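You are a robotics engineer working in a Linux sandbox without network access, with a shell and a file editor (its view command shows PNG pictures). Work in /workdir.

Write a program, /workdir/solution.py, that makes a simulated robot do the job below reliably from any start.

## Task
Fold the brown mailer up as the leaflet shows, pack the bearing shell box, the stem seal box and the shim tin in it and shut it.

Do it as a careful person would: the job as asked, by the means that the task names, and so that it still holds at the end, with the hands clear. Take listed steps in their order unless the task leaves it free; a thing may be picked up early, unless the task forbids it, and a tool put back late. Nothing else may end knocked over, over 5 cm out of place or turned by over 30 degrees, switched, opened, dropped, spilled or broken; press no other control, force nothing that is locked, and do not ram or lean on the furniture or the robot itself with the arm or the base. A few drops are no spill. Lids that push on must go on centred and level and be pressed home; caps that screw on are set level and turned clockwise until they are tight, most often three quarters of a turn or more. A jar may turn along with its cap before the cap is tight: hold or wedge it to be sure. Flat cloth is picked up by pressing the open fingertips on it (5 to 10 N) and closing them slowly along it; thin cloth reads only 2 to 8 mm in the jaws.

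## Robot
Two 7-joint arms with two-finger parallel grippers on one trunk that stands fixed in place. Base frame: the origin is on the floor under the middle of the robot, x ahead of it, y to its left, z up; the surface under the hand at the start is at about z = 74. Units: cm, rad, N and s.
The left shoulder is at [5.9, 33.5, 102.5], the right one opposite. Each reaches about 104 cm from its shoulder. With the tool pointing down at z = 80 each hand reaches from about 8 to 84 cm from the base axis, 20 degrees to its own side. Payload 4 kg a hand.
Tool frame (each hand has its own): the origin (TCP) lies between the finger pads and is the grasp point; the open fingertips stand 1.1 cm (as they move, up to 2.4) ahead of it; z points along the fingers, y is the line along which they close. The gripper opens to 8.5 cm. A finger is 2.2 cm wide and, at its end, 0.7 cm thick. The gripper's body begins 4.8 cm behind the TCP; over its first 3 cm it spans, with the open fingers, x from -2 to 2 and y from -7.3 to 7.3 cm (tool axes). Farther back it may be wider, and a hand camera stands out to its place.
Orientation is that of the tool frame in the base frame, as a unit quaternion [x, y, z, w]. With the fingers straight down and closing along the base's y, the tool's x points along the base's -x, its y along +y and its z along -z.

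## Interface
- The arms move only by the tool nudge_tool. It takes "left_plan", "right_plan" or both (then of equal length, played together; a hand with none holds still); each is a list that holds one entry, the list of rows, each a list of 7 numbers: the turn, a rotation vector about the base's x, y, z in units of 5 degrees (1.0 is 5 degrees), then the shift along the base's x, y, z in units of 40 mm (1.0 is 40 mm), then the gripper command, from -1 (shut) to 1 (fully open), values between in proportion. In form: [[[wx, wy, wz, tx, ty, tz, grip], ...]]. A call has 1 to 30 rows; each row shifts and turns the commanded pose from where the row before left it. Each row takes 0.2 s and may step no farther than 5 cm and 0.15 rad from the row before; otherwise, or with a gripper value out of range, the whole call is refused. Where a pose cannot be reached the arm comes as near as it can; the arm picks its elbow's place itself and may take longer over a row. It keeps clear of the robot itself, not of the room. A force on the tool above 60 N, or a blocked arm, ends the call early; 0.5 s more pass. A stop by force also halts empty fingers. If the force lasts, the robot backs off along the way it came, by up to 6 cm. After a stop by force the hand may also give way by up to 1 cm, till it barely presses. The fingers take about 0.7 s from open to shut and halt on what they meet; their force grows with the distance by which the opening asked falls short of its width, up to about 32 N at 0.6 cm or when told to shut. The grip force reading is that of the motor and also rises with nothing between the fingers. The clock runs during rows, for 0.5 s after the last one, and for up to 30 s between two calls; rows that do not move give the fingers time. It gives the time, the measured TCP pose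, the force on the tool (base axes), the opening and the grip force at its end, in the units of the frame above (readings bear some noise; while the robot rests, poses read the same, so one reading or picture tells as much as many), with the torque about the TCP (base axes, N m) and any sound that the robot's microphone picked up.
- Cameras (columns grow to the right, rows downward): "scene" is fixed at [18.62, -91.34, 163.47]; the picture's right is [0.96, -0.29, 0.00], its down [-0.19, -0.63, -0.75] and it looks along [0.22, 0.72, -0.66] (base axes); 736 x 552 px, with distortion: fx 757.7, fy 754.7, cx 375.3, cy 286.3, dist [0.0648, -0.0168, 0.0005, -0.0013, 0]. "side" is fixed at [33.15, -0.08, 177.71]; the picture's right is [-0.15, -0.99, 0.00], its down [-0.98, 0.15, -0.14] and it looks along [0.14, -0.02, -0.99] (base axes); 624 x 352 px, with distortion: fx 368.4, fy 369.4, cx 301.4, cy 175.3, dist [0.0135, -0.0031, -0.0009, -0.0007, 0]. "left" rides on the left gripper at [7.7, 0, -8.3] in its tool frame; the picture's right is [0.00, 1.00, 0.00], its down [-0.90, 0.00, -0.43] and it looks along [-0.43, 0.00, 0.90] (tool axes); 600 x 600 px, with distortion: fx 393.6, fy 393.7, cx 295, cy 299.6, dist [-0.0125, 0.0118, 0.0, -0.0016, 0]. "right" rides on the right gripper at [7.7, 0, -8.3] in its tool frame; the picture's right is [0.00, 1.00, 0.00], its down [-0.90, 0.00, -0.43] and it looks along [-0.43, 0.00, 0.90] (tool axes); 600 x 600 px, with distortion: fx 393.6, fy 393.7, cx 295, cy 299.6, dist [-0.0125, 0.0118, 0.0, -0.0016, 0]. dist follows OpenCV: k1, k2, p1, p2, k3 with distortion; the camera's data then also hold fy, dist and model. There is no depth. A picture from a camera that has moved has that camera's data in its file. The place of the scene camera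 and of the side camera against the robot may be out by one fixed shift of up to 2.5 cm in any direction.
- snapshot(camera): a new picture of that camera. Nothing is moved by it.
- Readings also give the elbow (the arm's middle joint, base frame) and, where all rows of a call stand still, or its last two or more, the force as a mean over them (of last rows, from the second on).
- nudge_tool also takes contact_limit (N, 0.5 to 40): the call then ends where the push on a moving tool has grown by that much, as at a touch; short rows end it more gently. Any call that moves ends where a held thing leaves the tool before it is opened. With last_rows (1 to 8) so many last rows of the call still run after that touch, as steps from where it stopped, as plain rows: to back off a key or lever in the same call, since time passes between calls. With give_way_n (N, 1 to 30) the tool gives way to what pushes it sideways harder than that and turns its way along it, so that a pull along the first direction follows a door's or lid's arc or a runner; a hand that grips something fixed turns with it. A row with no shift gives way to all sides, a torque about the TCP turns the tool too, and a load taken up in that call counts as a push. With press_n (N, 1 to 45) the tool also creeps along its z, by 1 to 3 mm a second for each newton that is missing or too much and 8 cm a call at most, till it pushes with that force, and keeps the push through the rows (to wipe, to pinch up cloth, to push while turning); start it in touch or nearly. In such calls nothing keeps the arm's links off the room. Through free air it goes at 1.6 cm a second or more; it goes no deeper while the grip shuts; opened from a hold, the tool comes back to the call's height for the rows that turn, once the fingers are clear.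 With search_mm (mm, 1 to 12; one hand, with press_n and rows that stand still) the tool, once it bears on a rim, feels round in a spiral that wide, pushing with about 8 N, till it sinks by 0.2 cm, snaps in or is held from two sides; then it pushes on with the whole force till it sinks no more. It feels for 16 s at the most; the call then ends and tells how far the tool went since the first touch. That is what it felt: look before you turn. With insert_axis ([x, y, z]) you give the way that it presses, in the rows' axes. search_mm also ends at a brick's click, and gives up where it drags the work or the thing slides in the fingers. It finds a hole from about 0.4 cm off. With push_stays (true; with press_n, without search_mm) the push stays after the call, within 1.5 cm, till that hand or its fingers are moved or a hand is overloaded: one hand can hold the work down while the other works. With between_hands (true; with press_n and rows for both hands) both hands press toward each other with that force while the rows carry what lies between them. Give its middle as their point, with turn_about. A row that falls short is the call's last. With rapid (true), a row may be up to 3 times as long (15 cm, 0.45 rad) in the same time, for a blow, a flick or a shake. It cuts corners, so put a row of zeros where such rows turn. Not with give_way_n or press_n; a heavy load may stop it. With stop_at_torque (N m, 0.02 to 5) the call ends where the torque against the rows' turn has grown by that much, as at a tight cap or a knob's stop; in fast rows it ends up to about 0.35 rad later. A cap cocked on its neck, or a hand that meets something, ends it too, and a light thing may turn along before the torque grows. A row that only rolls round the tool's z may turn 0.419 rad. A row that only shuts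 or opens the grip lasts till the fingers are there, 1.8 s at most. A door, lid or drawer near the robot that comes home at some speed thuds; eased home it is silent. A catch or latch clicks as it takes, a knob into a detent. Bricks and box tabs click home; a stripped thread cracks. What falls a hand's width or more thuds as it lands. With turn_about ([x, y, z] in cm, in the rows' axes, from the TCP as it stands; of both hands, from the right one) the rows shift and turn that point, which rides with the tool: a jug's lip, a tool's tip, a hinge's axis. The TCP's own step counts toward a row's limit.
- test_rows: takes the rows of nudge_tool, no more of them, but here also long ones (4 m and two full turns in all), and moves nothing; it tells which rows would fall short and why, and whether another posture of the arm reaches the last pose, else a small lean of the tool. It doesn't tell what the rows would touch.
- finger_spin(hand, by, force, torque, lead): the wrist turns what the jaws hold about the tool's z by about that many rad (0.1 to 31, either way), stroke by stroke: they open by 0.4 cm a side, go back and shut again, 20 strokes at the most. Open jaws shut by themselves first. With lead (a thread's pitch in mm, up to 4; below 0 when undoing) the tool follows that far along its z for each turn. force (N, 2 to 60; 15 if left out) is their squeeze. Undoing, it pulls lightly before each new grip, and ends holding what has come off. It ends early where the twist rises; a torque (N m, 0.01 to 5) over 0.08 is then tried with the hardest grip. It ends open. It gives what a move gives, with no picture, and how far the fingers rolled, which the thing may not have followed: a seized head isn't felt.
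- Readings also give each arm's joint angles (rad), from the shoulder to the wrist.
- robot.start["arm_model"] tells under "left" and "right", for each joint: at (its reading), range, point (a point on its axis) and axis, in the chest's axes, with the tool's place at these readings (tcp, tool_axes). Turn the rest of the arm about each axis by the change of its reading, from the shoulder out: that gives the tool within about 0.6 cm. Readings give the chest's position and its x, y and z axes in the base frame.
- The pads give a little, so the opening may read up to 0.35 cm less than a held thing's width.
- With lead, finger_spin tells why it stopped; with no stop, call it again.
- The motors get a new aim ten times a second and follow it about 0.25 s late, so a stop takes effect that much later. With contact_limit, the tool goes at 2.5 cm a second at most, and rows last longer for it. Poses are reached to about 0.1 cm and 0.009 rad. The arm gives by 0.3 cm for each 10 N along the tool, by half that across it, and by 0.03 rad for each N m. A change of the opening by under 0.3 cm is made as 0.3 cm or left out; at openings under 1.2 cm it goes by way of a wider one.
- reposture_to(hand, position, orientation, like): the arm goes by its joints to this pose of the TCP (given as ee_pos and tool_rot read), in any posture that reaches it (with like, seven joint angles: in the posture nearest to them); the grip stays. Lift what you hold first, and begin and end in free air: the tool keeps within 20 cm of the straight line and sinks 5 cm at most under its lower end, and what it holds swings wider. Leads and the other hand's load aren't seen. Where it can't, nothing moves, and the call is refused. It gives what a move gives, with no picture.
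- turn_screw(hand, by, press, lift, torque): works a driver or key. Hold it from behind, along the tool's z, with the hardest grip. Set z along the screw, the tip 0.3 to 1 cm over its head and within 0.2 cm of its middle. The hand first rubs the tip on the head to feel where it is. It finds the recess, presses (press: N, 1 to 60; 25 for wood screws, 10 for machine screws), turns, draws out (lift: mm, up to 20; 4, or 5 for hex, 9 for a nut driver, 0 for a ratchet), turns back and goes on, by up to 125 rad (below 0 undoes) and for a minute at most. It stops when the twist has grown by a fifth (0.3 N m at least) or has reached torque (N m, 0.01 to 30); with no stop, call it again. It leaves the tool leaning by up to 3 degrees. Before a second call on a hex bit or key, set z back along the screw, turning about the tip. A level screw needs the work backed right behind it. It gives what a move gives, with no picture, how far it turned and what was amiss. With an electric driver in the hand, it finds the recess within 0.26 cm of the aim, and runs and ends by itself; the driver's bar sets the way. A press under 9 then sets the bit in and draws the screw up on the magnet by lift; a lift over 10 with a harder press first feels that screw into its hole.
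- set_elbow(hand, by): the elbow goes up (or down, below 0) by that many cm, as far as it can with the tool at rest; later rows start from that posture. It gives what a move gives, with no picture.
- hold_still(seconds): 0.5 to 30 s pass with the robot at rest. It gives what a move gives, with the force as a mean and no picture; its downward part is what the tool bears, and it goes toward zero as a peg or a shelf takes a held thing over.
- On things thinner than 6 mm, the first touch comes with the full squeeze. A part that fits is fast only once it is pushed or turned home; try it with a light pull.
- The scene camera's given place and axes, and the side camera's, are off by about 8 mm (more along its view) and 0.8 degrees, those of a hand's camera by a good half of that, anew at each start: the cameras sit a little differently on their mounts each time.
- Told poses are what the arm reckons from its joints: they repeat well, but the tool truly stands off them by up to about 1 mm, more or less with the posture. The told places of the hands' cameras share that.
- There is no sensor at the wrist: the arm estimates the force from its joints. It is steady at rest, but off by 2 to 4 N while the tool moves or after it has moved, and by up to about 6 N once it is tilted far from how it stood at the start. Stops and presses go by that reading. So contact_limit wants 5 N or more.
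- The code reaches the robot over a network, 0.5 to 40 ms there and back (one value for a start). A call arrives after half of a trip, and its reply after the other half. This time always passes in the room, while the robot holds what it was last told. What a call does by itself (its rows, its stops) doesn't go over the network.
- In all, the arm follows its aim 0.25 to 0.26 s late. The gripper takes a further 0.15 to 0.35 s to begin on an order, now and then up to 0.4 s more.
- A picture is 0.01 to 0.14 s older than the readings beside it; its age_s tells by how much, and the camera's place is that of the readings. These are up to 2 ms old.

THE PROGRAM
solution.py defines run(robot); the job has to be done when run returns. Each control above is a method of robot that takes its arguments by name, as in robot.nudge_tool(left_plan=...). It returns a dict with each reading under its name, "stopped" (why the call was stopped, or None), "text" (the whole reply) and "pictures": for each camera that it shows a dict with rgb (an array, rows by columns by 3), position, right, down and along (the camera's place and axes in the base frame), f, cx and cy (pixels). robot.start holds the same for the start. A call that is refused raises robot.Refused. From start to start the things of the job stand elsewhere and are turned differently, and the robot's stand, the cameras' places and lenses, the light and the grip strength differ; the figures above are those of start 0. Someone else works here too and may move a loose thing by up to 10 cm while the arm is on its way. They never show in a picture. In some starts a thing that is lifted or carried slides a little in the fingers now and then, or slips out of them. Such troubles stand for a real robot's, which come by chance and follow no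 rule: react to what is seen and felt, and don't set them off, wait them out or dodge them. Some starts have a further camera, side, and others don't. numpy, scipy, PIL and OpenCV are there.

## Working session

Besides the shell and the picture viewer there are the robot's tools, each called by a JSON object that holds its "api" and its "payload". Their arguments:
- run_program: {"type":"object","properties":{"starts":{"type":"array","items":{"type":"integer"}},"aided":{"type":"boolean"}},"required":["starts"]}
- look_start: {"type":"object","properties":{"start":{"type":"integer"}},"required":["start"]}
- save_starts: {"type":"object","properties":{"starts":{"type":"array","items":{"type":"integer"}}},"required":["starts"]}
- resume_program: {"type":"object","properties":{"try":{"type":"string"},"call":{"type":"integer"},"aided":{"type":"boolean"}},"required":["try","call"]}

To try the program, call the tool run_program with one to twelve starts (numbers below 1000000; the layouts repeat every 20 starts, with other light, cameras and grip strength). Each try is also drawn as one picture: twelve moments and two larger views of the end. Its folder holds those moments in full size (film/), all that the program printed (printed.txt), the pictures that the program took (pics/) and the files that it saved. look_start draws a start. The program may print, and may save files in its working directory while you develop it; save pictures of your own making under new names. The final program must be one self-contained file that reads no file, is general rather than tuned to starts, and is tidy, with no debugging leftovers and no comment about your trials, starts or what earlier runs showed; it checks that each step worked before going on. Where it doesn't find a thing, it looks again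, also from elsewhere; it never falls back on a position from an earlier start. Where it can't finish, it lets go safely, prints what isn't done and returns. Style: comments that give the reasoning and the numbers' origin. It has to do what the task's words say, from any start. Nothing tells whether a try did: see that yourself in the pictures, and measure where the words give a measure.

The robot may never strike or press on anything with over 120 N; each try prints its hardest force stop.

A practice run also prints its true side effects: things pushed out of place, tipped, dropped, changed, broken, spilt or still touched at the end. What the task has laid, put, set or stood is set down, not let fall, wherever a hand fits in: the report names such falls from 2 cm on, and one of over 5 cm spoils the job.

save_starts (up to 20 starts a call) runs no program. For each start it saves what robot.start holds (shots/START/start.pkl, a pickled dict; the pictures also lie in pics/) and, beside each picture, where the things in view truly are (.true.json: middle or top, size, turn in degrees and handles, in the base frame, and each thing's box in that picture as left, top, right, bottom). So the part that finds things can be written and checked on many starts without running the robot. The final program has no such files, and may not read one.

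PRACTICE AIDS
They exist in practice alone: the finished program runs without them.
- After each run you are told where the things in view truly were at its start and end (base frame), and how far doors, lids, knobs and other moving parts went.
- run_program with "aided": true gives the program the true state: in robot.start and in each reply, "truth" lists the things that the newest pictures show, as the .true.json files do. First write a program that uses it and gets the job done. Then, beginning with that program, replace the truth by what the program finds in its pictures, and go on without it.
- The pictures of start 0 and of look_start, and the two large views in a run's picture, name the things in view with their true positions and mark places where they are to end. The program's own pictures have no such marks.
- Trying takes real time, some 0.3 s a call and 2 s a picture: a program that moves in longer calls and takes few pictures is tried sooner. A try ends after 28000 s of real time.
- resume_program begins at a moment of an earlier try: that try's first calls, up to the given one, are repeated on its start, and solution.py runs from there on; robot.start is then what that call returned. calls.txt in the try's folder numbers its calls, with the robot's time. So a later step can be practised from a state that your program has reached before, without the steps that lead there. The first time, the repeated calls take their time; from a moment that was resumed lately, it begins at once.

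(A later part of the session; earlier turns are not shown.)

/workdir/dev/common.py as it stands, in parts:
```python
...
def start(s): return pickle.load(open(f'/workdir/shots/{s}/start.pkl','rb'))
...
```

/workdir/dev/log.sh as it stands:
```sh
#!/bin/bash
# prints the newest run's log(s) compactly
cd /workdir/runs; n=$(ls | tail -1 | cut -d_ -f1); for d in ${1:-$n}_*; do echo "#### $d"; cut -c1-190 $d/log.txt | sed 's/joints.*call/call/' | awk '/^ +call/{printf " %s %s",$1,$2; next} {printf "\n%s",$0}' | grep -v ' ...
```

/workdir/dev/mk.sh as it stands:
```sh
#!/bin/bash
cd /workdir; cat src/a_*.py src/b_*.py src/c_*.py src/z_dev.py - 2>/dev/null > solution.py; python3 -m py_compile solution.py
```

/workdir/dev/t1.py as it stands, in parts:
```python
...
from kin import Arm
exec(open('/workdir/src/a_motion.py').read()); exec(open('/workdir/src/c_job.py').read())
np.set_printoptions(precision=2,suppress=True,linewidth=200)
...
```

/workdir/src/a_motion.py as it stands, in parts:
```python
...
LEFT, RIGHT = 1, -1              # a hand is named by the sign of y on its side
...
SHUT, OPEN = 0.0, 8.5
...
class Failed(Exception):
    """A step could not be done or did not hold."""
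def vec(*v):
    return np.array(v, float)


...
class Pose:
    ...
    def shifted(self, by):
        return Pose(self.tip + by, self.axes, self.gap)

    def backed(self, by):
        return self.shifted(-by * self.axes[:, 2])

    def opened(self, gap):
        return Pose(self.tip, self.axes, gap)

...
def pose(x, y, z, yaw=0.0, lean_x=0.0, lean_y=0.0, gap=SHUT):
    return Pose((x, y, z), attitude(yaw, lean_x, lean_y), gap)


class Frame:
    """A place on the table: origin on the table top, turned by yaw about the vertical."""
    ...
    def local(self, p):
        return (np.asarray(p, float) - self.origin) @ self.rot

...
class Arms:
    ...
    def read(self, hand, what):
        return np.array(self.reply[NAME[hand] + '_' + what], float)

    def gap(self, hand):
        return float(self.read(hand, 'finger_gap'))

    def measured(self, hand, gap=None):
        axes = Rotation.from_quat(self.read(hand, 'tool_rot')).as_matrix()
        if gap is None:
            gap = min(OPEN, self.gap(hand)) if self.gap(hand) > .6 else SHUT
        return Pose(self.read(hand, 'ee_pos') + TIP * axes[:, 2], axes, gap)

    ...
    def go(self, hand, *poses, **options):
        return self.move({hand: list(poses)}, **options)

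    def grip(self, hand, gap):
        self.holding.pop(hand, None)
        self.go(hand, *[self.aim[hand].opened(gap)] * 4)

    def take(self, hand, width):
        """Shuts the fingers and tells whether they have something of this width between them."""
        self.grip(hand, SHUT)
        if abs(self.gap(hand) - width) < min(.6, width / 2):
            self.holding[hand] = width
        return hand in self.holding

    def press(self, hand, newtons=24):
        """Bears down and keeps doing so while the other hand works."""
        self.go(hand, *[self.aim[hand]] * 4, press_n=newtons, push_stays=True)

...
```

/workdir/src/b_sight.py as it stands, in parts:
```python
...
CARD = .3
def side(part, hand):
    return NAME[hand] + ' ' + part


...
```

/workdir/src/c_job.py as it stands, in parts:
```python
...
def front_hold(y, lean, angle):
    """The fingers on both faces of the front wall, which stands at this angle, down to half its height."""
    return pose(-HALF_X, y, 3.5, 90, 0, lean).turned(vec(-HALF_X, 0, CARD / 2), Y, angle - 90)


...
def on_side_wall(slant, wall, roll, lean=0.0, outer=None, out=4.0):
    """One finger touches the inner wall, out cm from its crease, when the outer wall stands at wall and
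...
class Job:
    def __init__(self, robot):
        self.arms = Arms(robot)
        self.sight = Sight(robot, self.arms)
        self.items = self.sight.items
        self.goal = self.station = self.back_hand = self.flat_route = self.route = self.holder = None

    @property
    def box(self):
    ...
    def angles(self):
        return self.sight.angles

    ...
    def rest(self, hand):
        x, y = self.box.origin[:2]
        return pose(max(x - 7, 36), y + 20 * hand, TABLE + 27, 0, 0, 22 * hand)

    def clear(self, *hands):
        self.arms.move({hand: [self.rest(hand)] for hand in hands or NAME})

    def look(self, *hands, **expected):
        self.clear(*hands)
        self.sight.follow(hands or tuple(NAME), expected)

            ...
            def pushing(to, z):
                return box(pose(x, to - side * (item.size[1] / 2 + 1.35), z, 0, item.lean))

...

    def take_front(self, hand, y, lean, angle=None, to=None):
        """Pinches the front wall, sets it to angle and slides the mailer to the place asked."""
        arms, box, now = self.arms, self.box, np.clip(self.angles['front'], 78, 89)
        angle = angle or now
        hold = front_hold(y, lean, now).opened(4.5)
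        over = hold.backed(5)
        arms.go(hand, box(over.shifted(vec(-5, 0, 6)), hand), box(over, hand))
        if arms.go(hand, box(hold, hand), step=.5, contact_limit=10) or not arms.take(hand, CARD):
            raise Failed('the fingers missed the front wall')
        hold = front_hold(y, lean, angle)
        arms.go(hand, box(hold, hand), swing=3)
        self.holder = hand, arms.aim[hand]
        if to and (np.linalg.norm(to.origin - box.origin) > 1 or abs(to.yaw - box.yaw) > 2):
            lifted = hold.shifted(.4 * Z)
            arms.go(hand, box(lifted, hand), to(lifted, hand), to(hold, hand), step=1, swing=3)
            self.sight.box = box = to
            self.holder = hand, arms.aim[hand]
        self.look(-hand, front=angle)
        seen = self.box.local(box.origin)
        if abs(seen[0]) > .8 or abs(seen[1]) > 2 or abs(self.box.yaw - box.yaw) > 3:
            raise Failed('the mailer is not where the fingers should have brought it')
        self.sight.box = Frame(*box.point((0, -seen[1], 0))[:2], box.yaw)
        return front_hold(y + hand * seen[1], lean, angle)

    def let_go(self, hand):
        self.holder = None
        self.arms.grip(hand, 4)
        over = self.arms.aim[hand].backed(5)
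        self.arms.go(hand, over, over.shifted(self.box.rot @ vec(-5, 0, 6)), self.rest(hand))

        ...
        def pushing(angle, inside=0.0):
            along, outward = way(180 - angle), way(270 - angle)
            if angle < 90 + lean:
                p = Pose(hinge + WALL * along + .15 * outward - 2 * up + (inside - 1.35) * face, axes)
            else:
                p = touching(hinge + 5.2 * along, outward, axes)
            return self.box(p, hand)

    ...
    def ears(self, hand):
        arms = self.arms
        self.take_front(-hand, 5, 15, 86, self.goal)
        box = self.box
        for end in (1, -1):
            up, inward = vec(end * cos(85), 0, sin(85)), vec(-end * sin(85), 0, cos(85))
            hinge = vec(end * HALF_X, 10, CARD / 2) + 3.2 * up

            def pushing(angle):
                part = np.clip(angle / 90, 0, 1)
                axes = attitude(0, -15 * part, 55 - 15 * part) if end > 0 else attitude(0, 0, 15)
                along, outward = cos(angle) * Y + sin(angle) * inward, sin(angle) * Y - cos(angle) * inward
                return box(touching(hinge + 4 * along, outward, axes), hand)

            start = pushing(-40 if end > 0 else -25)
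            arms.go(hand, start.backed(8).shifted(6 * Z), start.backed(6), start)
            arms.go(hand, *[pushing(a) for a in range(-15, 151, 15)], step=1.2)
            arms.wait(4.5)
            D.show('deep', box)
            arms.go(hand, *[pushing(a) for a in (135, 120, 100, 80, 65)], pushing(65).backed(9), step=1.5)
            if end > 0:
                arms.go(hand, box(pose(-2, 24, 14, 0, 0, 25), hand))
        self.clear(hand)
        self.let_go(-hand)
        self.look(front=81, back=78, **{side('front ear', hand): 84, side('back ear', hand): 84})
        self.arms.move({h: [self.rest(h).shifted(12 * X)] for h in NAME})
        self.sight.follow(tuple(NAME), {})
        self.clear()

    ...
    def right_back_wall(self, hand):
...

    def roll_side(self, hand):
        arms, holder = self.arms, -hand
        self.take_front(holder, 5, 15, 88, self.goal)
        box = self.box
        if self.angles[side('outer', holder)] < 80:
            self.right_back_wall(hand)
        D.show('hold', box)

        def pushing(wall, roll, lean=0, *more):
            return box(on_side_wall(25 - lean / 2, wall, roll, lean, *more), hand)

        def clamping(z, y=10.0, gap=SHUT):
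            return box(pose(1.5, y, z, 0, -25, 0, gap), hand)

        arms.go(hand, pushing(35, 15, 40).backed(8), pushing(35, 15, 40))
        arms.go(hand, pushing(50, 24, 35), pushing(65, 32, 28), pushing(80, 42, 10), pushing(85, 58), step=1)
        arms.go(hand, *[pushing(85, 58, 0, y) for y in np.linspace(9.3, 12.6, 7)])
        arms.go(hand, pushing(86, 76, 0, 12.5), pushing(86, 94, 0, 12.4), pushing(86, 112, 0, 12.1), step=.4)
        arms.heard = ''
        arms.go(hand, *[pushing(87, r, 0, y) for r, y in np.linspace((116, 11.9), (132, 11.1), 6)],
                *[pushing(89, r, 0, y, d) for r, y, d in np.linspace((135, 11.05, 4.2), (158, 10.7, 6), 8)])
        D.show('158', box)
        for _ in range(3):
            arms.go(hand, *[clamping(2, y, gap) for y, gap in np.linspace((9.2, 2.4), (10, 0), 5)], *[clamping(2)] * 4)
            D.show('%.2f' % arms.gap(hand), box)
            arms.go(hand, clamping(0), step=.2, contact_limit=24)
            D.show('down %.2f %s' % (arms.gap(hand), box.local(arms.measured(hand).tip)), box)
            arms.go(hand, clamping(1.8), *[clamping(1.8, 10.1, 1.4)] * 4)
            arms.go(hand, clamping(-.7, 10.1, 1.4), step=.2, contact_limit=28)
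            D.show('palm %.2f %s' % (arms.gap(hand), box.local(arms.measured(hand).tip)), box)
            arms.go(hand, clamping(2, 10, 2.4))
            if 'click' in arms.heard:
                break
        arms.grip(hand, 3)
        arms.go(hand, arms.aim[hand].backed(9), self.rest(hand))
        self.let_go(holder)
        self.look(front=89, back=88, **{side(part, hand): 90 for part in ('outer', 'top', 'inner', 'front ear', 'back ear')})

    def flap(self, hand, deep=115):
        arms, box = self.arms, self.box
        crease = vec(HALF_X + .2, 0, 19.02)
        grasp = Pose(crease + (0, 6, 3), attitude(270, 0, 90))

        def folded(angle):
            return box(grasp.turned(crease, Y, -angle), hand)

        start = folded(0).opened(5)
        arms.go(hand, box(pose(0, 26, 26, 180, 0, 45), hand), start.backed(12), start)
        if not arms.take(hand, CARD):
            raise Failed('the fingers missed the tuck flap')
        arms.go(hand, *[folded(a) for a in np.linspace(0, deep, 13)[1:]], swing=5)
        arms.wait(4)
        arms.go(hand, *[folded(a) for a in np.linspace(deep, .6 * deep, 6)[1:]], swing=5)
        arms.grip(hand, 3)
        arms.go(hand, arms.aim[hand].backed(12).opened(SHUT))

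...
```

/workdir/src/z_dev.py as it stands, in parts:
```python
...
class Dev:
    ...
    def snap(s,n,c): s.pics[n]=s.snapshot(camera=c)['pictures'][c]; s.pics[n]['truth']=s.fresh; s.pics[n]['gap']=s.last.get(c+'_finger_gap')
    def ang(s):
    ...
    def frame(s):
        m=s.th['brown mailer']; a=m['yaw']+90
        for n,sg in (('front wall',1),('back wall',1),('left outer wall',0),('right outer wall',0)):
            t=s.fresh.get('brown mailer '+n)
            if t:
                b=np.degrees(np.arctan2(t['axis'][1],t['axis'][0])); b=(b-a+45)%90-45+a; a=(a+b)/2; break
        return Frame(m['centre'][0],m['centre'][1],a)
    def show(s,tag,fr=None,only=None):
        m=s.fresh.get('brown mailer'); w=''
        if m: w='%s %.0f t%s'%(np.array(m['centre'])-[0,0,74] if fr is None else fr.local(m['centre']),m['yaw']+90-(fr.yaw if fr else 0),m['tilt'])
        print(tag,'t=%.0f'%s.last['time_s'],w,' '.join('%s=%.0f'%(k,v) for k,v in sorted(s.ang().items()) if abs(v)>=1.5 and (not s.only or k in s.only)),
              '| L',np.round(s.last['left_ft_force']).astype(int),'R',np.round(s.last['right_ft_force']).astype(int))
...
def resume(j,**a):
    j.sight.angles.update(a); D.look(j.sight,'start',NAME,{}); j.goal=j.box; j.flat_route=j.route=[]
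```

```bash
cd /workdir; cp src/c_job.py dev/c_job_v4.py; python3 - <<'E'
p='src/c_job.py'; s=open(p).read()
s=s.replace('''    def take_front(self, hand, y, lean, angle=None, to=None):
        """Pinches the front wall, sets it to angle and slides the mailer to the place asked."""
        arms, box, now = self.arms, self.box, np.clip(self.angles['front'], 78, 89)
        angle = angle or now
        hold = front_hold(y, lean, now).opened(4.5)
        over = hold.backed(5)
        arms.go(hand, box(over.shifted(vec(-5, 0, 6)), hand), box(over, hand))
        if arms.go(hand, box(hold, hand), step=.5, contact_limit=10) or not arms.take(hand, CARD):
            raise Failed('the fingers missed the front wall')
        hold = front_hold(y, lean, angle)
        arms.go(hand, box(hold, hand), swing=3)
        self.holder = hand, arms.aim[hand]
''','''    def pinch_front(self, hand, y, lean, now, angle):
        arms, box = self.arms, self.box
        hold = front_hold(y, lean, now).opened(4.5)
        over = hold.backed(5)
        arms.go(hand, box(over.shifted(vec(-5, 0, 6)), hand), box(over, hand))
        if arms.go(hand, box(hold, hand), step=.5, contact_limit=10) or not arms.take(hand, CARD):
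            raise Failed('the fingers missed the front wall')
        hold = front_hold(y, lean, angle)
        arms.go(hand, box(hold, hand), swing=3)
        self.holder = hand, arms.aim[hand]
        return hold

    def take_front(self, hand, y, lean, angle=None, to=None):
        """Pinches the front wall, sets it to angle and slides the mailer to the place asked."""
        arms, box, now = self.arms, self.box, np.clip(self.angles['front'], 78, 89)
        angle = angle or now
        hold = self.pinch_front(hand, y, lean, now, angle)
''')
s=s.replace('''            start = pushing(-40 if end > 0 else -25)
            arms.go(hand, start.backed(8).shifted(6 * Z), start.backed(6), start)
            arms.go(hand, *[pushing(a) for a in range(-15, 151, 15)], step=1.2)
''','''            start = pushing(-40).shifted(box.rot @ (2.5 * X)) if end > 0 else pushing(-25)
            arms.go(hand, start.backed(8).shifted(6 * Z), start.backed(6), start)
            arms.go(hand, *[pushing(a) for a in (*range(-15, 151, 15), 156)], step=1.2)
''')
s=s.replace('''        if self.angles[side('outer', holder)] < 80:
            self.right_back_wall(hand)
''','''        first = self.angles[side('outer', holder)] < 80
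        if first:
            self.right_back_wall(hand)
''')
s=s.replace('''            arms.go(hand, clamping(2, 10, 2.4))
            if 'click' in arms.heard:
                break
''','''            if first and 'click' not in arms.heard:
                arms.press(hand, 12)
                D.show('press', box)
                self.let_go(holder)
                D.show('let go', box)
                self.right_back_wall(holder)
                self.clear(holder)
                D.show('righted', box)
                self.pinch_front(holder, 5, 15, 84, 88)
                D.show('pinched', box)
                arms.go(hand, clamping(-.7, 10.1, 1.4), step=.2, contact_limit=16)
                D.show('palm2 %.2f %s' % (arms.gap(hand), box.local(arms.measured(hand).tip)), box)
            arms.go(hand, clamping(2, 10, 2.4))
            if 'click' in arms.heard:
                break
''')
open(p,'w').write(s)
E
dev/mk.sh <<'E'
def test(j):
    resume(j, front=82, back=78, **{'left outer':45,'right outer':45})
    j.roll_side(LEFT)
    j.roll_side(RIGHT)
E
grep -n "" runs/065_start58/calls.txt | sed -n '194,199p' | cut -c1-120
```

```text
194:194 396.4 s snapshot
195:195 396.4 s snapshot
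196:196 400.1 s nudge_tool
197:197 402.7 s nudge_tool
198:198 404.8 s nudge_tool
199:199 405.7 s nudge_tool
```

{"api": "resume_program", "payload": {"try": "065_start58", "call": 195, "aided": true}}

```text
start 58: the program ran to its end; ended at 505 s after 52 calls; force stops 0; side effects: none; picture: runs/066_start58/film.png
truly, at the start (base frame, cm): brown mailer middle [41.6, -7.9, 74.1], turned -65.0 degrees; bearing shell box middle [46.1, -35.5, 74.8], turned 16.0 degrees; brown mailer inside top [41.9, -7.7, 74.3], turned -65.0 degrees; stem seal box middle [35.7, 26.4, 74.8], turned -37.0 degrees; shim tin middle [60.5, -27.4, 74.8], turned 150.0 degrees; brown mailer left lid wing middle [53.7, 10.9, 74.1], turned to 0.0 degrees (shut 90.0, open 0.0); brown mailer left back ear middle [44.6, 7.7, 74.1], turned to 0.0 degrees (shut 90.0, open 0.0); brown mailer lid middle [58.8, 0.3, 74.1], turned to -0.0 degrees (shut 90.0, open 0.0); brown mailer right inner wall middle [50.7, -27.2, 74.1], turned to 0.0 degrees (shut 90.0, open 0.0); brown mailer back wall middle [50.3, -3.8, 74.1], turned to -0.0 degrees (shut 90.0, open 0.0); brown mailer tuck flap middle [67.0, 4.2, 74.1], turned to -0.0 degrees (shut 90.0, open 0.0); brown mailer right wall top middle [49.1, -23.8, 74.1], turned to 0.0 degrees (shut 90.0, open 0.0); brown mailer left outer wall middle [35.6, 4.5, 74.1], turned to 0.0 degrees (shut 90.0, open 0.0); brown mailer left wall top middle [34.0, 8.0, 74.1], turned to 0.0 degrees (shut 90.0, open 0.0); brown mailer right front ear middle [38.5, -23.5, 74.1], turned to -0.0 degrees (shut 90.0, open 0.0); brown mailer right outer wall middle [47.5, -20.4, 74.1], turned to 0.0 degrees (shut 90.0, open 0.0)
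truly, at the end (base frame, cm): brown mailer middle [45.2, -7.8, 74.1], turned -90.0 degrees; bearing shell box middle [56.2, -38.6, 74.8], turned 154.0 degrees; brown mailer inside top [45.6, -7.8, 74.3], turned -90.0 degrees; stem seal box middle [35.7, 26.4, 74.8], turned -37.0 degrees; shim tin middle [66.3, -30.6, 74.8], turned 146.0 degrees; brown mailer left lid wing middle [51.5, 4.0, 87.1], turned to 1.1 degrees (shut 90.0, open 0.0); brown mailer right lid wing middle [51.6, -19.5, 87.1], turned to 0.1 degrees (shut 90.0, open 0.0); brown mailer right wall top middle [45.2, -17.8, 81.0], turned to 92.8 degrees (shut 90.0, open 0.0); brown mailer left wall top middle [45.2, 2.3, 81.1], turned to 90.2 degrees (shut 90.0, open 0.0); brown mailer tuck flap middle [51.7, -7.8, 96.1], turned to 0.0 degrees (shut 90.0, open 0.0); brown mailer right front ear middle [41.8, -17.8, 77.5], turned to 89.5 degrees (shut 90.0, open 0.0); brown mailer left front ear middle [41.8, 2.3, 77.5], turned to 89.5 degrees (shut 90.0, open 0.0); brown mailer right outer wall middle [45.2, -18.1, 77.6], turned to 89.6 degrees (shut 90.0, open 0.0); brown mailer left outer wall middle [45.2, 2.6, 77.6], turned to 89.6 degrees (shut 90.0, open 0.0); brown mailer right inner wall middle [45.2, -17.4, 77.6], turned to 86.6 degrees (shut 90.0, open 0.0); brown mailer left inner wall middle [45.2, 1.9, 77.7], turned to 89.2 degrees (shut 90.0, open 0.0)
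truly, parts that move: brown mailer left lid wing turns from 90 (shut) to 0 (open) degrees: 0 at the start, 0 to 1.3 on the way, 1.1 at the end; brown mailer left back ear turns from 90 (shut) to 0 (open) degrees: 0 at the start, -37.4 to 138.8 on the way, 89.5 at the end; brown mailer lid turns from 90 (shut) to 0 (open) degrees: -0 at the start, -0.3 to -0 on the way, 0 at the end; brown mailer right inner wall turns from 90 (shut) to 0 (open) degrees: 0 at the start, 0 to 109.2 on the way, 86.6 at the end; brown mailer back wall turns from 90 (shut) to 0 (open) degrees: -0 at the start, -0.1 to 150.3 on the way, 89.2 at the end; brown mailer tuck flap turns from 90 (shut) to 0 (open) degrees: -0 at the start, -0 to -0 on the way, 0 at the end; brown mailer right wall top turns from 90 (shut) to 0 (open) degrees: 0 at the start, 0 to 99.2 on the way, 92.8 at the end; brown mailer left outer wall turns from 90 (shut) to 0 (open) degrees: 0 at the start, 0 to 90.4 on the way, 89.6 at the end
== 006_roll_side_ t=505 [45.2 -7.8  0.1] 0 t0 F=89 lfe=90 li=89 lo=90 lt=90 rfe=90 ri=87 ro=90 rt=93 | L [ 1 -1 -1] R [0 1 2]
```

```bash
cd /workdir; dev/log.sh 066 | cut -c1-175
```

```text
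#### 066_start58
== 000_test_ t=396 [45.1 -7.7  0.1] 0 t0 F=82 lfe=82 lo=44 rfe=85 ro=46 | L [ 0 -1 -2] R [-1  2  0] call 2
hold t=423 [0.2 0.  0.2] 0 t0 B=86 F=87 lfe=83 rbe=82 rfe=85 ro=44 | L [-1  0 -2] R [-1  1  0]
158 t=438 [0.2 0.  0.1] 0 t0 B=84 F=88 lbe=90 lfe=90 li=71 lo=89 lt=86 rbe=81 rfe=85 ro=44 | L [ 0 -1  3] R [0 2 1]
0.92 t=440 [0.1 0.  0.2] 0 t0 B=84 F=88 lbe=90 lfe=90 li=108 lo=90 lt=72 rbe=81 rfe=85 ro=44 | L [ 0 -3  1] R [ 0 -1  2]
down 0.92 [1.43 9.99 2.07] t=442 [0.1 0.  0.2] 0 t0 B=84 F=88 lbe=90 lfe=90 li=108 lo=90 lt=72 rbe=81 rfe=85 ro=44 | L [-1 -1 -1] R [1 0 1]
  note: heard: click, click
palm 1.40 [1.48 9.95 1.06] t=447 [0.1 0.  0.1] 0 t0 B=87 F=88 lbe=90 lfe=90 li=89 lo=90 lt=90 rbe=83 rfe=85 ro=44 | L [0 0 3] R [-1  2  2]
== 003_roll_side_ t=459 [45.2 -7.7  0.1] 0 t0 F=88 lfe=90 li=89 lo=90 lt=90 rfe=85 ro=44 | L [ 0  0 -1] R [0 2 2] call 29
hold t=469 [0.1 0.  0.1] 0 t0 B=87 F=88 lbe=90 lfe=90 li=89 lo=90 lt=90 rbe=84 rfe=85 | L [0 1 0] R [-1  1  2]
158 t=484 [0.  0.  0.2] 0 t0 B=88 F=88 lfe=90 li=89 lo=90 lt=90 rbe=90 rfe=90 ri=57 ro=90 rt=99 | L [ 0 -1 -1] R [-1  3  2]
0.92 t=486 [0.  0.  0.2] 0 t0 B=88 F=88 lfe=90 li=89 lo=90 lt=90 rbe=90 rfe=90 ri=109 ro=90 rt=71 | L [ 0 -1 -2] R [-3  2  9]
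  note: heard: click, click
down 0.92 [  1.71 -10.04   1.97] t=488 [ 0.  -0.1  0.2] 0 t0 B=88 F=88 lfe=90 li=89 lo=90 lt=90 rbe=90 rfe=90 ri=99 ro=90 rt=81 | L [ 0 -1  1] R [0 2 1]
palm 1.44 [ 1.4  -9.95  1.06] t=493 [0.  0.  0.2] 0 t0 B=89 F=88 lbe=90 lfe=90 li=89 lo=90 lt=90 rbe=90 rfe=90 ri=87 ro=90 rt=93 | L [ 0  0 -1] R [-2  0  3]
== 006_roll_side_ t=505 [45.2 -7.8  0.1] 0 t0 F=89 lfe=90 li=89 lo=90 lt=90 rfe=90 ri=87 ro=90 rt=93 | L [ 1 -1 -1] R [0 1 2] call 52
```

```bash
cd /workdir; python3 - <<'E'
p='src/c_job.py'; s=open(p).read()
a=s.index("    def roll_side(self, hand):"); b=s.index("    def flap(self, hand")
s=s[:a]+'''    def roll_side(self, hand):
        arms, holder = self.arms, -hand
        self.take_front(holder, 5, 15, 88, self.goal)
        box = self.box
        if not self.latched:
            self.right_back_wall(hand)
        D.show('hold', box)

        def pushing(wall, roll, lean=0, *more):
            return box(on_side_wall(25 - lean / 2, wall, roll, lean, *more), hand)

        arms.go(hand, pushing(35, 15, 40).backed(8), pushing(35, 15, 40))
        arms.go(hand, pushing(50, 24, 35), pushing(65, 32, 28), pushing(80, 42, 10), pushing(85, 58), step=1)
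        arms.go(hand, *[pushing(85, 58, 0, y) for y in np.linspace(9.3, 12.6, 7)])
        arms.go(hand, pushing(86, 76, 0, 12.5), pushing(86, 94, 0, 12.4), pushing(86, 112, 0, 12.1), step=.4)
        arms.heard = ''
        arms.go(hand, *[pushing(87, r, 0, y) for r, y in np.linspace((116, 11.9), (132, 11.1), 6)],
                *[pushing(89, r, 0, y, d) for r, y, d in np.linspace((135, 11.05, 4.2), (158, 10.7, 6), 8)])
        D.show('158', box)
        self.latch(hand)
        arms.grip(hand, 3)
        arms.go(hand, arms.aim[hand].backed(9), self.rest(hand))
        self.let_go(holder)
        self.look(front=89, back=88, **{side(part, hand): 90 for part in ('outer', 'top', 'inner', 'front ear', 'back ear')})

    def latch(self, hand):
        arms, box, holder = self.arms, self.box, -hand

        def clamping(z, y=10.0, gap=SHUT):
            return box(pose(1.5, y, z, 0, -25, 0, gap), hand)

        for n in range(4):
            if n and not self.latched:
                arms.press(hand, 12)
                D.show('press', box)
                self.let_go(holder)
                D.show('let go', box)
                self.right_back_wall(holder)
                self.clear(holder)
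                D.show('righted', box)
                self.pinch_front(holder, 5, 15, 84, 88)
                D.show('pinched', box)
            arms.go(hand, clamping(2, 9.2 if n == 0 else 10, 2.4))
            arms.go(hand, *[clamping(2, y, gap) for y, gap in np.linspace((9.2 if n == 0 else 10, 2.4), (10, 0), 5)], *[clamping(2)] * 4)
            D.show('%.2f' % arms.gap(hand), box)
            arms.go(hand, clamping(0), step=.2, contact_limit=24)
            D.show('down %.2f %s' % (arms.gap(hand), box.local(arms.measured(hand).tip)), box)
            arms.go(hand, clamping(1.8), *[clamping(1.8, 10.1, 1.4)] * 4)
            arms.go(hand, clamping(-.7, 10.1, 1.4), step=.2, contact_limit=28)
            D.show('palm %.2f %s' % (arms.gap(hand), box.local(arms.measured(hand).tip)), box)
            if 'click' in arms.heard:
                self.latched.add(hand)
                break
        arms.go(hand, clamping(2, 10, 2.4))

'''+s[b:]
s=s.replace("self.route = self.holder = None\n","self.route = self.holder = None\n        self.latched = set()\n")
open(p,'w').write(s)
E
awk '$2>435 && $2<451' runs/065_start58/calls.txt; awk '$2>452 && $2<466' runs/065_start50/calls.txt
dev/mk.sh <<'E'
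def test(j):
    arms=j.arms; hand=LEFT; holder=RIGHT
    box=j.sight.box=j.goal=Frame(45.1,-7.75,0); j.sight.angles['front']=88
    arms.aim[hand]=arms.measured(hand,1.4); arms.aim[holder]=arms.measured(holder,0)
    D.show('start',box)
    arms.press(hand, 12)
    D.show('press', box)
    j.let_go(holder)
    D.show('let go', box)
    j.right_back_wall(holder)
    j.clear(holder)
    D.show('righted', box)
    j.pinch_front(holder, 5, 15, 84, 88)
    D.show('pinched', box)
    arms.go(hand, box(pose(1.5, 10.1, -.7, 0, -25, 0, 1.4), hand), step=.2, contact_limit=20)
    D.show('palm2', box)
E
```

```text
210 437.6 s nudge_tool
211 439.9 s nudge_tool
212 442.0 s nudge_tool
213 443.5 s nudge_tool
214 446.3 s nudge_tool
215 447.5 s nudge_tool
216 449.8 s nudge_tool
217 452.1 s nudge_tool
218 454.4 s nudge_tool
219 456.5 s nudge_tool
220 458.1 s nudge_tool
221 460.9 s nudge_tool
222 462.2 s nudge_tool
223 465.3 s nudge_tool
```

{"api": "resume_program", "payload": {"try": "065_start58", "call": 214, "aided": true}}

```text
start 58: the program ran to its end; ended at 484 s after 13 calls; force stops 0; side effects: mailer front is still touched; mailer left roll is still touched; mailer left inner is still touched; picture: runs/067_start58/film.png
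truly, at the start (base frame, cm): brown mailer middle [41.6, -7.9, 74.1], turned -65.0 degrees; bearing shell box middle [46.1, -35.5, 74.8], turned 16.0 degrees; brown mailer inside top [41.9, -7.7, 74.3], turned -65.0 degrees; stem seal box middle [35.7, 26.4, 74.8], turned -37.0 degrees; shim tin middle [60.5, -27.4, 74.8], turned 150.0 degrees; brown mailer left lid wing middle [53.7, 10.9, 74.1], turned to 0.0 degrees (shut 90.0, open 0.0); brown mailer left back ear middle [44.6, 7.7, 74.1], turned to 0.0 degrees (shut 90.0, open 0.0); brown mailer lid middle [58.8, 0.3, 74.1], turned to -0.0 degrees (shut 90.0, open 0.0); brown mailer right inner wall middle [50.7, -27.2, 74.1], turned to 0.0 degrees (shut 90.0, open 0.0); brown mailer back wall middle [50.3, -3.8, 74.1], turned to -0.0 degrees (shut 90.0, open 0.0); brown mailer tuck flap middle [67.0, 4.2, 74.1], turned to -0.0 degrees (shut 90.0, open 0.0); brown mailer right wall top middle [49.1, -23.8, 74.1], turned to 0.0 degrees (shut 90.0, open 0.0); brown mailer left outer wall middle [35.6, 4.5, 74.1], turned to 0.0 degrees (shut 90.0, open 0.0); brown mailer left wall top middle [34.0, 8.0, 74.1], turned to 0.0 degrees (shut 90.0, open 0.0); brown mailer right front ear middle [38.5, -23.5, 74.1], turned to -0.0 degrees (shut 90.0, open 0.0); brown mailer right outer wall middle [47.5, -20.4, 74.1], turned to 0.0 degrees (shut 90.0, open 0.0)
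truly, at the end (base frame, cm): brown mailer middle [45.2, -7.6, 74.1], turned -90.0 degrees; bearing shell box middle [56.2, -38.6, 74.8], turned 154.0 degrees; brown mailer inside top [45.6, -7.6, 74.3], turned -90.0 degrees; stem seal box middle [35.7, 26.4, 74.8], turned -37.0 degrees; shim tin middle [66.3, -30.6, 74.8], turned 146.0 degrees; brown mailer left outer wall middle [45.1, 2.7, 77.6], turned to 89.9 degrees (shut 90.0, open 0.0); brown mailer left inner wall middle [45.1, 2.0, 77.9], turned to 109.3 degrees (shut 90.0, open 0.0); brown mailer left back ear middle [48.6, 2.4, 77.5], turned to 89.6 degrees (shut 90.0, open 0.0); brown mailer left wall top middle [45.1, 2.4, 81.2], turned to 69.3 degrees (shut 90.0, open 0.0); brown mailer left front ear middle [41.6, 2.4, 77.6], turned to 89.6 degrees (shut 90.0, open 0.0); brown mailer right front ear middle [41.6, -17.9, 77.6], turned to 84.7 degrees (shut 90.0, open 0.0); brown mailer front wall middle [38.9, -7.6, 77.6], turned to 87.8 degrees (shut 90.0, open 0.0); brown mailer right outer wall middle [45.2, -20.5, 76.5], turned to 43.5 degrees (shut 90.0, open 0.0); brown mailer right back ear middle [48.6, -17.8, 77.5], turned to 85.7 degrees (shut 90.0, open 0.0); brown mailer left lid wing middle [51.4, 4.2, 87.1], turned to 1.1 degrees (shut 90.0, open 0.0); brown mailer back wall middle [51.3, -7.6, 77.6], turned to 89.4 degrees (shut 90.0, open 0.0)
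truly, parts that move: brown mailer left lid wing turns from 90 (shut) to 0 (open) degrees: 0 at the start, 0 to 1.1 on the way, 1.1 at the end; brown mailer left back ear turns from 90 (shut) to 0 (open) degrees: 0 at the start, 0 to 92.9 on the way, 89.6 at the end; brown mailer lid turns from 90 (shut) to 0 (open) degrees: -0 at the start, -0 to 0.1 on the way, 0 at the end; brown mailer right inner wall turns from 90 (shut) to 0 (open) degrees: 0 at the start, 0 to 1.4 on the way, 1.3 at the end; brown mailer back wall turns from 90 (shut) to 0 (open) degrees: -0 at the start, -0 to 91.1 on the way, 89.4 at the end; brown mailer tuck flap turns from 90 (shut) to 0 (open) degrees: -0 at the start, -0 to -0 on the way, 0 at the end; brown mailer right wall top turns from 90 (shut) to 0 (open) degrees: 0 at the start, 0 to 1.3 on the way, 1.2 at the end; brown mailer left outer wall turns from 90 (shut) to 0 (open) degrees: 0 at the start, 0 to 90.4 on the way, 89.9 at the end
palm2 t=484 [0.1  0.15 0.1 ] 0 t0 B=89 F=88 lbe=90 lfe=90 li=109 lo=90 lt=69 rbe=86 rfe=85 ro=44 | L [ 0 -1  3] R [0 1 0]
```

```bash
cd /workdir; dev/log.sh | cut -c1-175
```

```text
#### 067_start58
start t=446 [-0.1   0.15  0.1 ] 0 t0 B=83 F=88 lbe=90 lfe=90 li=109 lo=90 lt=69 rbe=81 rfe=85 ro=44 | L [-1 -1  3] R [1 2 0]
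press t=448 [-0.1   0.15  0.1 ] 0 t0 B=83 F=88 lbe=90 lfe=90 li=110 lo=90 lt=69 rbe=81 rfe=85 ro=44 | L [-5  0 11] R [1 1 1]
let go t=454 [0.   0.15 0.1 ] 0 t0 B=83 F=84 lbe=90 lfe=90 li=110 lo=90 lt=69 rbe=81 rfe=85 | L [-5  0 12] R [-1  1 -1]
righted t=473 [0.   0.05 0.1 ] 0 t0 B=90 F=83 lbe=90 lfe=90 li=109 lo=90 lt=69 rbe=87 rfe=85 | L [-3  0 12] R [-1  1  0]
pinched t=482 [0.   0.05 0.2 ] 0 t0 B=90 F=88 lbe=90 lfe=90 li=109 lo=90 lt=69 rbe=86 rfe=85 ro=44 | L [-3  0 13] R [-1 -1  2]
palm2 t=484 [0.1  0.15 0.1 ] 0 t0 B=89 F=88 lbe=90 lfe=90 li=109 lo=90 lt=69 rbe=86 rfe=85 ro=44 | L [ 0 -1  3] R [0 1 0]
```

```bash
cd /workdir; dev/mk.sh <<'E'
def test(j):
    arms=j.arms; hand=LEFT; holder=RIGHT
    box=j.sight.box=j.goal=Frame(45.1,-7.7,0); j.sight.angles['front']=88
    arms.aim[hand]=arms.measured(hand,1.4); arms.aim[holder]=arms.measured(holder,0)
    def clamping(z, y=10.0, gap=SHUT):
        return box(pose(1.5, y, z, 0, -25, 0, gap), hand)
    D.show('start',box)
    arms.go(hand, clamping(2, 10, 1.4), *[clamping(2)] * 5)
    D.show('%.2f' % arms.gap(hand), box)
    arms.go(hand, clamping(0), step=.2, contact_limit=24)
    D.show('down %.2f %s' % (arms.gap(hand), box.local(arms.measured(hand).tip)), box)
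    arms.go(hand, clamping(1.8), *[clamping(1.8, 10.1, 1.4)] * 4)
    D.show('open', box)
    arms.go(hand, clamping(-.7, 10.1, 1.4), step=.2, contact_limit=28)
    D.show('palm %.2f %s' % (arms.gap(hand), box.local(arms.measured(hand).tip)), box)
E
```

```text
(no output)
```

{"api": "resume_program", "payload": {"try": "067_start58", "call": 227, "aided": true}}

```text
start 58: the program ran to its end; ended at 493 s after 4 calls; force stops 0; side effects: mailer front is still touched; mailer left roll is still touched; picture: runs/068_start58/film.png
truly, at the start (base frame, cm): brown mailer middle [41.6, -7.9, 74.1], turned -65.0 degrees; bearing shell box middle [46.1, -35.5, 74.8], turned 16.0 degrees; brown mailer inside top [41.9, -7.7, 74.3], turned -65.0 degrees; stem seal box middle [35.7, 26.4, 74.8], turned -37.0 degrees; shim tin middle [60.5, -27.4, 74.8], turned 150.0 degrees; brown mailer left lid wing middle [53.7, 10.9, 74.1], turned to 0.0 degrees (shut 90.0, open 0.0); brown mailer left back ear middle [44.6, 7.7, 74.1], turned to 0.0 degrees (shut 90.0, open 0.0); brown mailer lid middle [58.8, 0.3, 74.1], turned to -0.0 degrees (shut 90.0, open 0.0); brown mailer right inner wall middle [50.7, -27.2, 74.1], turned to 0.0 degrees (shut 90.0, open 0.0); brown mailer back wall middle [50.3, -3.8, 74.1], turned to -0.0 degrees (shut 90.0, open 0.0); brown mailer tuck flap middle [67.0, 4.2, 74.1], turned to -0.0 degrees (shut 90.0, open 0.0); brown mailer right wall top middle [49.1, -23.8, 74.1], turned to 0.0 degrees (shut 90.0, open 0.0); brown mailer left outer wall middle [35.6, 4.5, 74.1], turned to 0.0 degrees (shut 90.0, open 0.0); brown mailer left wall top middle [34.0, 8.0, 74.1], turned to 0.0 degrees (shut 90.0, open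 0.0); brown mailer right front ear middle [38.5, -23.5, 74.1], turned to -0.0 degrees (shut 90.0, open 0.0); brown mailer right outer wall middle [47.5, -20.4, 74.1], turned to 0.0 degrees (shut 90.0, open 0.0)
truly, at the end (base frame, cm): brown mailer middle [45.1, -7.7, 74.1], turned -90.0 degrees; bearing shell box middle [56.2, -38.6, 74.8], turned 154.0 degrees; brown mailer inside top [45.5, -7.7, 74.3], turned -90.0 degrees; stem seal box middle [35.7, 26.4, 74.8], turned -37.0 degrees; shim tin middle [66.3, -30.6, 74.8], turned 146.0 degrees; brown mailer left outer wall middle [45.1, 2.7, 77.6], turned to 90.0 degrees (shut 90.0, open 0.0); brown mailer left inner wall middle [45.1, 2.0, 77.9], turned to 109.8 degrees (shut 90.0, open 0.0); brown mailer left wall top middle [45.1, 2.3, 81.2], turned to 69.1 degrees (shut 90.0, open 0.0); brown mailer left front ear middle [41.6, 2.3, 77.6], turned to 89.6 degrees (shut 90.0, open 0.0); brown mailer right front ear middle [41.6, -17.9, 77.6], turned to 84.6 degrees (shut 90.0, open 0.0); brown mailer front wall middle [38.8, -7.7, 77.6], turned to 87.9 degrees (shut 90.0, open 0.0); brown mailer right outer wall middle [45.1, -20.5, 76.5], turned to 43.5 degrees (shut 90.0, open 0.0); brown mailer right back ear middle [48.6, -17.9, 77.5], turned to 85.4 degrees (shut 90.0, open 0.0); brown mailer left lid wing middle [51.4, 4.1, 87.1], turned to 1.0 degrees (shut 90.0, open 0.0); brown mailer back wall middle [51.3, -7.6, 77.6], turned to 89.1 degrees (shut 90.0, open 0.0); brown mailer right wall top middle [45.1, -23.2, 79.2], turned to 1.2 degrees (shut 90.0, open 0.0)
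truly, parts that move: brown mailer left lid wing turns from 90 (shut) to 0 (open) degrees: 0 at the start, 0 to 1.1 on the way, 1 at the end; brown mailer left back ear turns from 90 (shut) to 0 (open) degrees: 0 at the start, 0 to 89.8 on the way, 89.6 at the end; brown mailer lid turns from 90 (shut) to 0 (open) degrees: -0 at the start, -0 to 0.1 on the way, 0 at the end; brown mailer right inner wall turns from 90 (shut) to 0 (open) degrees: 0 at the start, 0 to 0 on the way, 0 at the end; brown mailer back wall turns from 90 (shut) to 0 (open) degrees: -0 at the start, -0 to 91.1 on the way, 89.1 at the end; brown mailer tuck flap turns from 90 (shut) to 0 (open) degrees: -0 at the start, -0 to -0 on the way, -0 at the end; brown mailer right wall top turns from 90 (shut) to 0 (open) degrees: 0 at the start, 0 to 1.2 on the way, 1.2 at the end; brown mailer left outer wall turns from 90 (shut) to 0 (open) degrees: 0 at the start, 0 to 90.2 on the way, 90 at the end
palm 1.40 [ 1.42 10.15  1.3 ] t=493 [0.  0.  0.2] 0 t0 B=89 F=88 lbe=90 lfe=90 li=110 lo=90 lt=69 rbe=85 rfe=85 ro=44 | L [-1  0  2] R [ 0 -1  0]
```

```bash
cd /workdir; dev/log.sh | cut -c1-175; tail -3 runs/067_start58/calls.txt
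```

```text
#### 068_start58
start t=484 [0.1 0.1 0.1] 0 t0 B=89 F=88 lbe=90 lfe=90 li=109 lo=90 lt=69 rbe=86 rfe=85 ro=44 | L [ 0 -1  3] R [0 1 0]
0.92 t=486 [0.  0.2 0.2] 0 t0 B=89 F=88 lbe=90 lfe=90 li=111 lo=90 lt=69 rbe=86 rfe=85 ro=44 | L [ 0 -2 -2] R [-1  1  1]
down 0.92 [ 1.54 10.1   1.68] t=488 [0.  0.1 0.2] 0 t0 B=89 F=88 lbe=90 lfe=90 li=111 lo=90 lt=69 rbe=86 rfe=85 ro=44 | L [ 0 -2  0] R [0 1 1]
open t=490 [0.  0.1 0.2] 0 t0 B=89 F=88 lbe=90 lfe=90 li=110 lo=90 lt=69 rbe=86 rfe=85 ro=44 | L [ 0 -2 -1] R [0 0 1]
palm 1.40 [ 1.42 10.15  1.3 ] t=493 [0.  0.  0.2] 0 t0 B=89 F=88 lbe=90 lfe=90 li=110 lo=90 lt=69 rbe=85 rfe=85 ro=44 | L [-1  0  2] R [ 0 -1  0]
225 481.2 s nudge_tool
226 482.1 s nudge_tool
227 484.1 s nudge_tool
```

```bash
cd /workdir; dev/mk.sh <<'E'
def test(j):
    arms=j.arms; hand=LEFT; holder=RIGHT
    box=j.sight.box=j.goal=Frame(45.1,-7.7,0); j.sight.angles['front']=88
    arms.aim[hand]=arms.measured(hand,1.4); arms.aim[holder]=arms.measured(holder,0)
    def clamping(z, y=10.0, gap=SHUT):
        return box(pose(1.5, y, z, 0, -25, 0, gap), hand)
    def sh(t):
        a=D.ang(); print(t,'g%.2f'%arms.gap(hand),box.local(arms.measured(hand).tip),'lo %.1f lt %.1f li %.1f sum %.1f B %.1f F %.1f'%(a.get('lo',0),a.get('lt',0),a.get('li',0),a.get('lo',0)+a.get('lt',0)+a.get('li',0),a.get('B',0),a.get('F',0)),arms.read(hand,'ft_force').round(0))
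    arms.go(hand, clamping(2, 10, 1.4), *[clamping(2,9.9,2.0)] * 4); sh('open')
    for z in (1.4,1.1,.8,.5):
        arms.go(hand, clamping(z,9.9,2.0),step=.2); sh('z')
    for y,g in ((10,1.7),(10.05,1.4),(10.05,1.1),(10.05,.8),(10.05,0)):
        arms.go(hand, *[clamping(.5,y,g)]*4); sh('g')
    for z in (.3,.1,-.1):
        arms.go(hand, clamping(z,10.05,0),step=.2); sh('z')
    arms.go(hand, clamping(2, 10, 1.4),step=.3)
    D.snap('a','right'); D.snap('b','left')
E
```

```text
(no output)
```

{"api": "resume_program", "payload": {"try": "067_start58", "call": 227, "aided": true}}

```text
start 58: the program ran to its end; ended at 502 s after 16 calls; force stops 0; side effects: mailer front is still touched; picture: runs/069_start58/film.png
truly, at the start (base frame, cm): brown mailer middle [41.6, -7.9, 74.1], turned -65.0 degrees; bearing shell box middle [46.1, -35.5, 74.8], turned 16.0 degrees; brown mailer inside top [41.9, -7.7, 74.3], turned -65.0 degrees; stem seal box middle [35.7, 26.4, 74.8], turned -37.0 degrees; shim tin middle [60.5, -27.4, 74.8], turned 150.0 degrees; brown mailer left lid wing middle [53.7, 10.9, 74.1], turned to 0.0 degrees (shut 90.0, open 0.0); brown mailer left back ear middle [44.6, 7.7, 74.1], turned to 0.0 degrees (shut 90.0, open 0.0); brown mailer lid middle [58.8, 0.3, 74.1], turned to -0.0 degrees (shut 90.0, open 0.0); brown mailer right inner wall middle [50.7, -27.2, 74.1], turned to 0.0 degrees (shut 90.0, open 0.0); brown mailer back wall middle [50.3, -3.8, 74.1], turned to -0.0 degrees (shut 90.0, open 0.0); brown mailer tuck flap middle [67.0, 4.2, 74.1], turned to -0.0 degrees (shut 90.0, open 0.0); brown mailer right wall top middle [49.1, -23.8, 74.1], turned to 0.0 degrees (shut 90.0, open 0.0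); brown mailer left outer wall middle [35.6, 4.5, 74.1], turned to 0.0 degrees (shut 90.0, open 0.0); brown mailer left wall top middle [34.0, 8.0, 74.1], turned to 0.0 degrees (shut 90.0, open 0.0); brown mailer right front ear middle [38.5, -23.5, 74.1], turned to -0.0 degrees (shut 90.0, open 0.0); brown mailer right outer wall middle [47.5, -20.4, 74.1], turned to 0.0 degrees (shut 90.0, open 0.0)
truly, at the end (base frame, cm): brown mailer middle [45.1, -7.6, 74.2], turned -90.0 degrees; bearing shell box middle [56.2, -38.6, 74.8], turned 154.0 degrees; brown mailer inside top [45.5, -7.6, 74.3], turned -90.0 degrees; stem seal box middle [35.7, 26.4, 74.8], turned -37.0 degrees; shim tin middle [66.3, -30.6, 74.8], turned 146.0 degrees; brown mailer left outer wall middle [45.1, 2.7, 77.6], turned to 89.6 degrees (shut 90.0, open 0.0); brown mailer left inner wall middle [45.1, 2.0, 77.6], turned to 88.8 degrees (shut 90.0, open 0.0); brown mailer left wall top middle [45.1, 2.4, 81.0], turned to 90.6 degrees (shut 90.0, open 0.0); brown mailer left front ear middle [41.6, 2.4, 77.6], turned to 89.5 degrees (shut 90.0, open 0.0); brown mailer right front ear middle [41.6, -17.9, 77.6], turned to 84.6 degrees (shut 90.0, open 0.0); brown mailer front wall middle [38.9, -7.6, 77.6], turned to 88.1 degrees (shut 90.0, open 0.0); brown mailer right outer wall middle [45.1, -20.5, 76.5], turned to 43.5 degrees (shut 90.0, open 0.0); brown mailer left lid wing middle [51.4, 4.2, 87.1], turned to 1.0 degrees (shut 90.0, open 0.0); brown mailer right back ear middle [48.6, -17.8, 77.5], turned to 85.4 degrees (shut 90.0, open 0.0); brown mailer back wall middle [51.3, -7.6, 77.6], turned to 89.1 degrees (shut 90.0, open 0.0); brown mailer right wall top middle [45.2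, -23.2, 79.2], turned to 1.2 degrees (shut 90.0, open 0.0)
truly, parts that move: brown mailer left lid wing turns from 90 (shut) to 0 (open) degrees: 0 at the start, 0 to 1.1 on the way, 1 at the end; brown mailer left back ear turns from 90 (shut) to 0 (open) degrees: 0 at the start, 0 to 0 on the way, 0 at the end; brown mailer lid turns from 90 (shut) to 0 (open) degrees: -0 at the start, -0 to -0 on the way, -0 at the end; brown mailer right inner wall turns from 90 (shut) to 0 (open) degrees: 0 at the start, 0 to 0 on the way, 0 at the end; brown mailer back wall turns from 90 (shut) to 0 (open) degrees: -0 at the start, -0 to 89.4 on the way, 89.1 at the end; brown mailer tuck flap turns from 90 (shut) to 0 (open) degrees: -0 at the start, -0 to -0 on the way, -0 at the end; brown mailer right wall top turns from 90 (shut) to 0 (open) degrees: 0 at the start, 0 to 1.2 on the way, 1.2 at the end; brown mailer left outer wall turns from 90 (shut) to 0 (open) degrees: 0 at the start, 0 to 90.3 on the way, 89.6 at the end
  note: heard: click, click
```

```bash
cd /workdir; dev/log.sh | cut -c1-175
```

```text
#### 069_start58
open g2.04 [ 1.5  10.06  1.84] lo 89.6 lt 68.2 li 105.2 sum 263.0 B 89.3 F 87.9 [ 0. -2. -2.]
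z g2.04 [ 1.52 10.    1.35] lo 89.5 lt 70.8 li 103.2 sum 263.5 B 89.3 F 87.8 [-0. -2.  2.]
z g2.04 [ 1.51 10.01  1.31] lo 89.5 lt 71.7 li 102.2 sum 263.4 B 89.3 F 87.8 [-0. -2.  6.]
z g2.04 [ 1.49 10.01  1.29] lo 89.5 lt 72.0 li 101.9 sum 263.4 B 89.3 F 87.8 [-1. -1. 12.]
z g2.04 [1.48 9.99 1.26] lo 89.5 lt 72.4 li 101.5 sum 263.4 B 89.3 F 87.8 [-2.  1. 18.]
g g1.80 [1.51 9.85 1.27] lo 90.2 lt 70.8 li 103.0 sum 264.0 B 89.3 F 87.8 [-2. -1. 18.]
g g1.59 [1.53 9.77 1.25] lo 90.3 lt 70.5 li 103.4 sum 264.2 B 89.3 F 87.8 [-1. -1. 17.]
g g1.40 [1.5  9.88 1.28] lo 90.2 lt 69.4 li 106.3 sum 265.9 B 89.2 F 87.8 [-1. -1. 16.]
g g1.20 [1.5  9.99 1.28] lo 89.8 lt 69.6 li 108.1 sum 267.5 B 89.1 F 87.8 [-1. -1. 17.]
g g0.96 [ 1.51 10.1   1.26] lo 90.0 lt 70.5 li 109.6 sum 270.1 B 89.1 F 87.9 [-1. -1. 17.]
z g0.96 [ 1.52 10.09  1.26] lo 90.0 lt 70.6 li 109.5 sum 270.1 B 89.1 F 87.9 [-2.  0. 21.]
z g0.96 [ 1.52 10.09  1.26] lo 90.0 lt 70.7 li 109.4 sum 270.1 B 89.1 F 87.9 [-3.  2. 26.]
z g0.92 [ 1.52 10.08  1.26] lo 90.0 lt 70.8 li 109.3 sum 270.1 B 89.1 F 87.9 [-4.  3. 30.]
  note: heard: click, click
```

```bash
cd /workdir; dev/mk.sh <<'E'
def test(j):
    arms=j.arms; hand=LEFT; holder=RIGHT
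    box=j.sight.box=j.goal=D.frame() if 0 else Frame(45.1,-7.7,0); j.sight.angles['front']=88
    arms.aim[hand]=arms.measured(hand,0); arms.aim[holder]=arms.measured(holder,0)
    def clamping(z, y=10.0, gap=SHUT):
        return box(pose(1.5, y, z, 0, -25, 0, gap), hand)
    def sh(t):
        a=D.ang(); print(t,'g%.2f'%arms.gap(hand),box.local(arms.measured(hand).tip),'lo %.1f lt %.1f li %.1f sum %.1f B %.1f F %.1f'%(a.get('lo',0),a.get('lt',0),a.get('li',0),a.get('lo',0)+a.get('lt',0)+a.get('li',0),a.get('B',0),a.get('F',0)),arms.read(hand,'ft_force').round(0))
    sh('start')
    arms.go(hand, *[clamping(2,10.05,1.4)] * 4); sh('open')
    for n in range(2):
        arms.go(hand, clamping(.6,10.05,1.4),step=.2); sh('z')
        arms.go(hand, *[clamping(.6,10.05,0)]*5); sh('shut')
        arms.go(hand, clamping(-.1,10.05,0),step=.15); sh('z')
        arms.go(hand, *[clamping(-.1,10.05,1.4)]*5); sh('open')
        if 'click' in arms.heard: break
    arms.go(hand, clamping(2, 10, 1.4),step=.3); sh('up')
E
```

```text
(no output)
```

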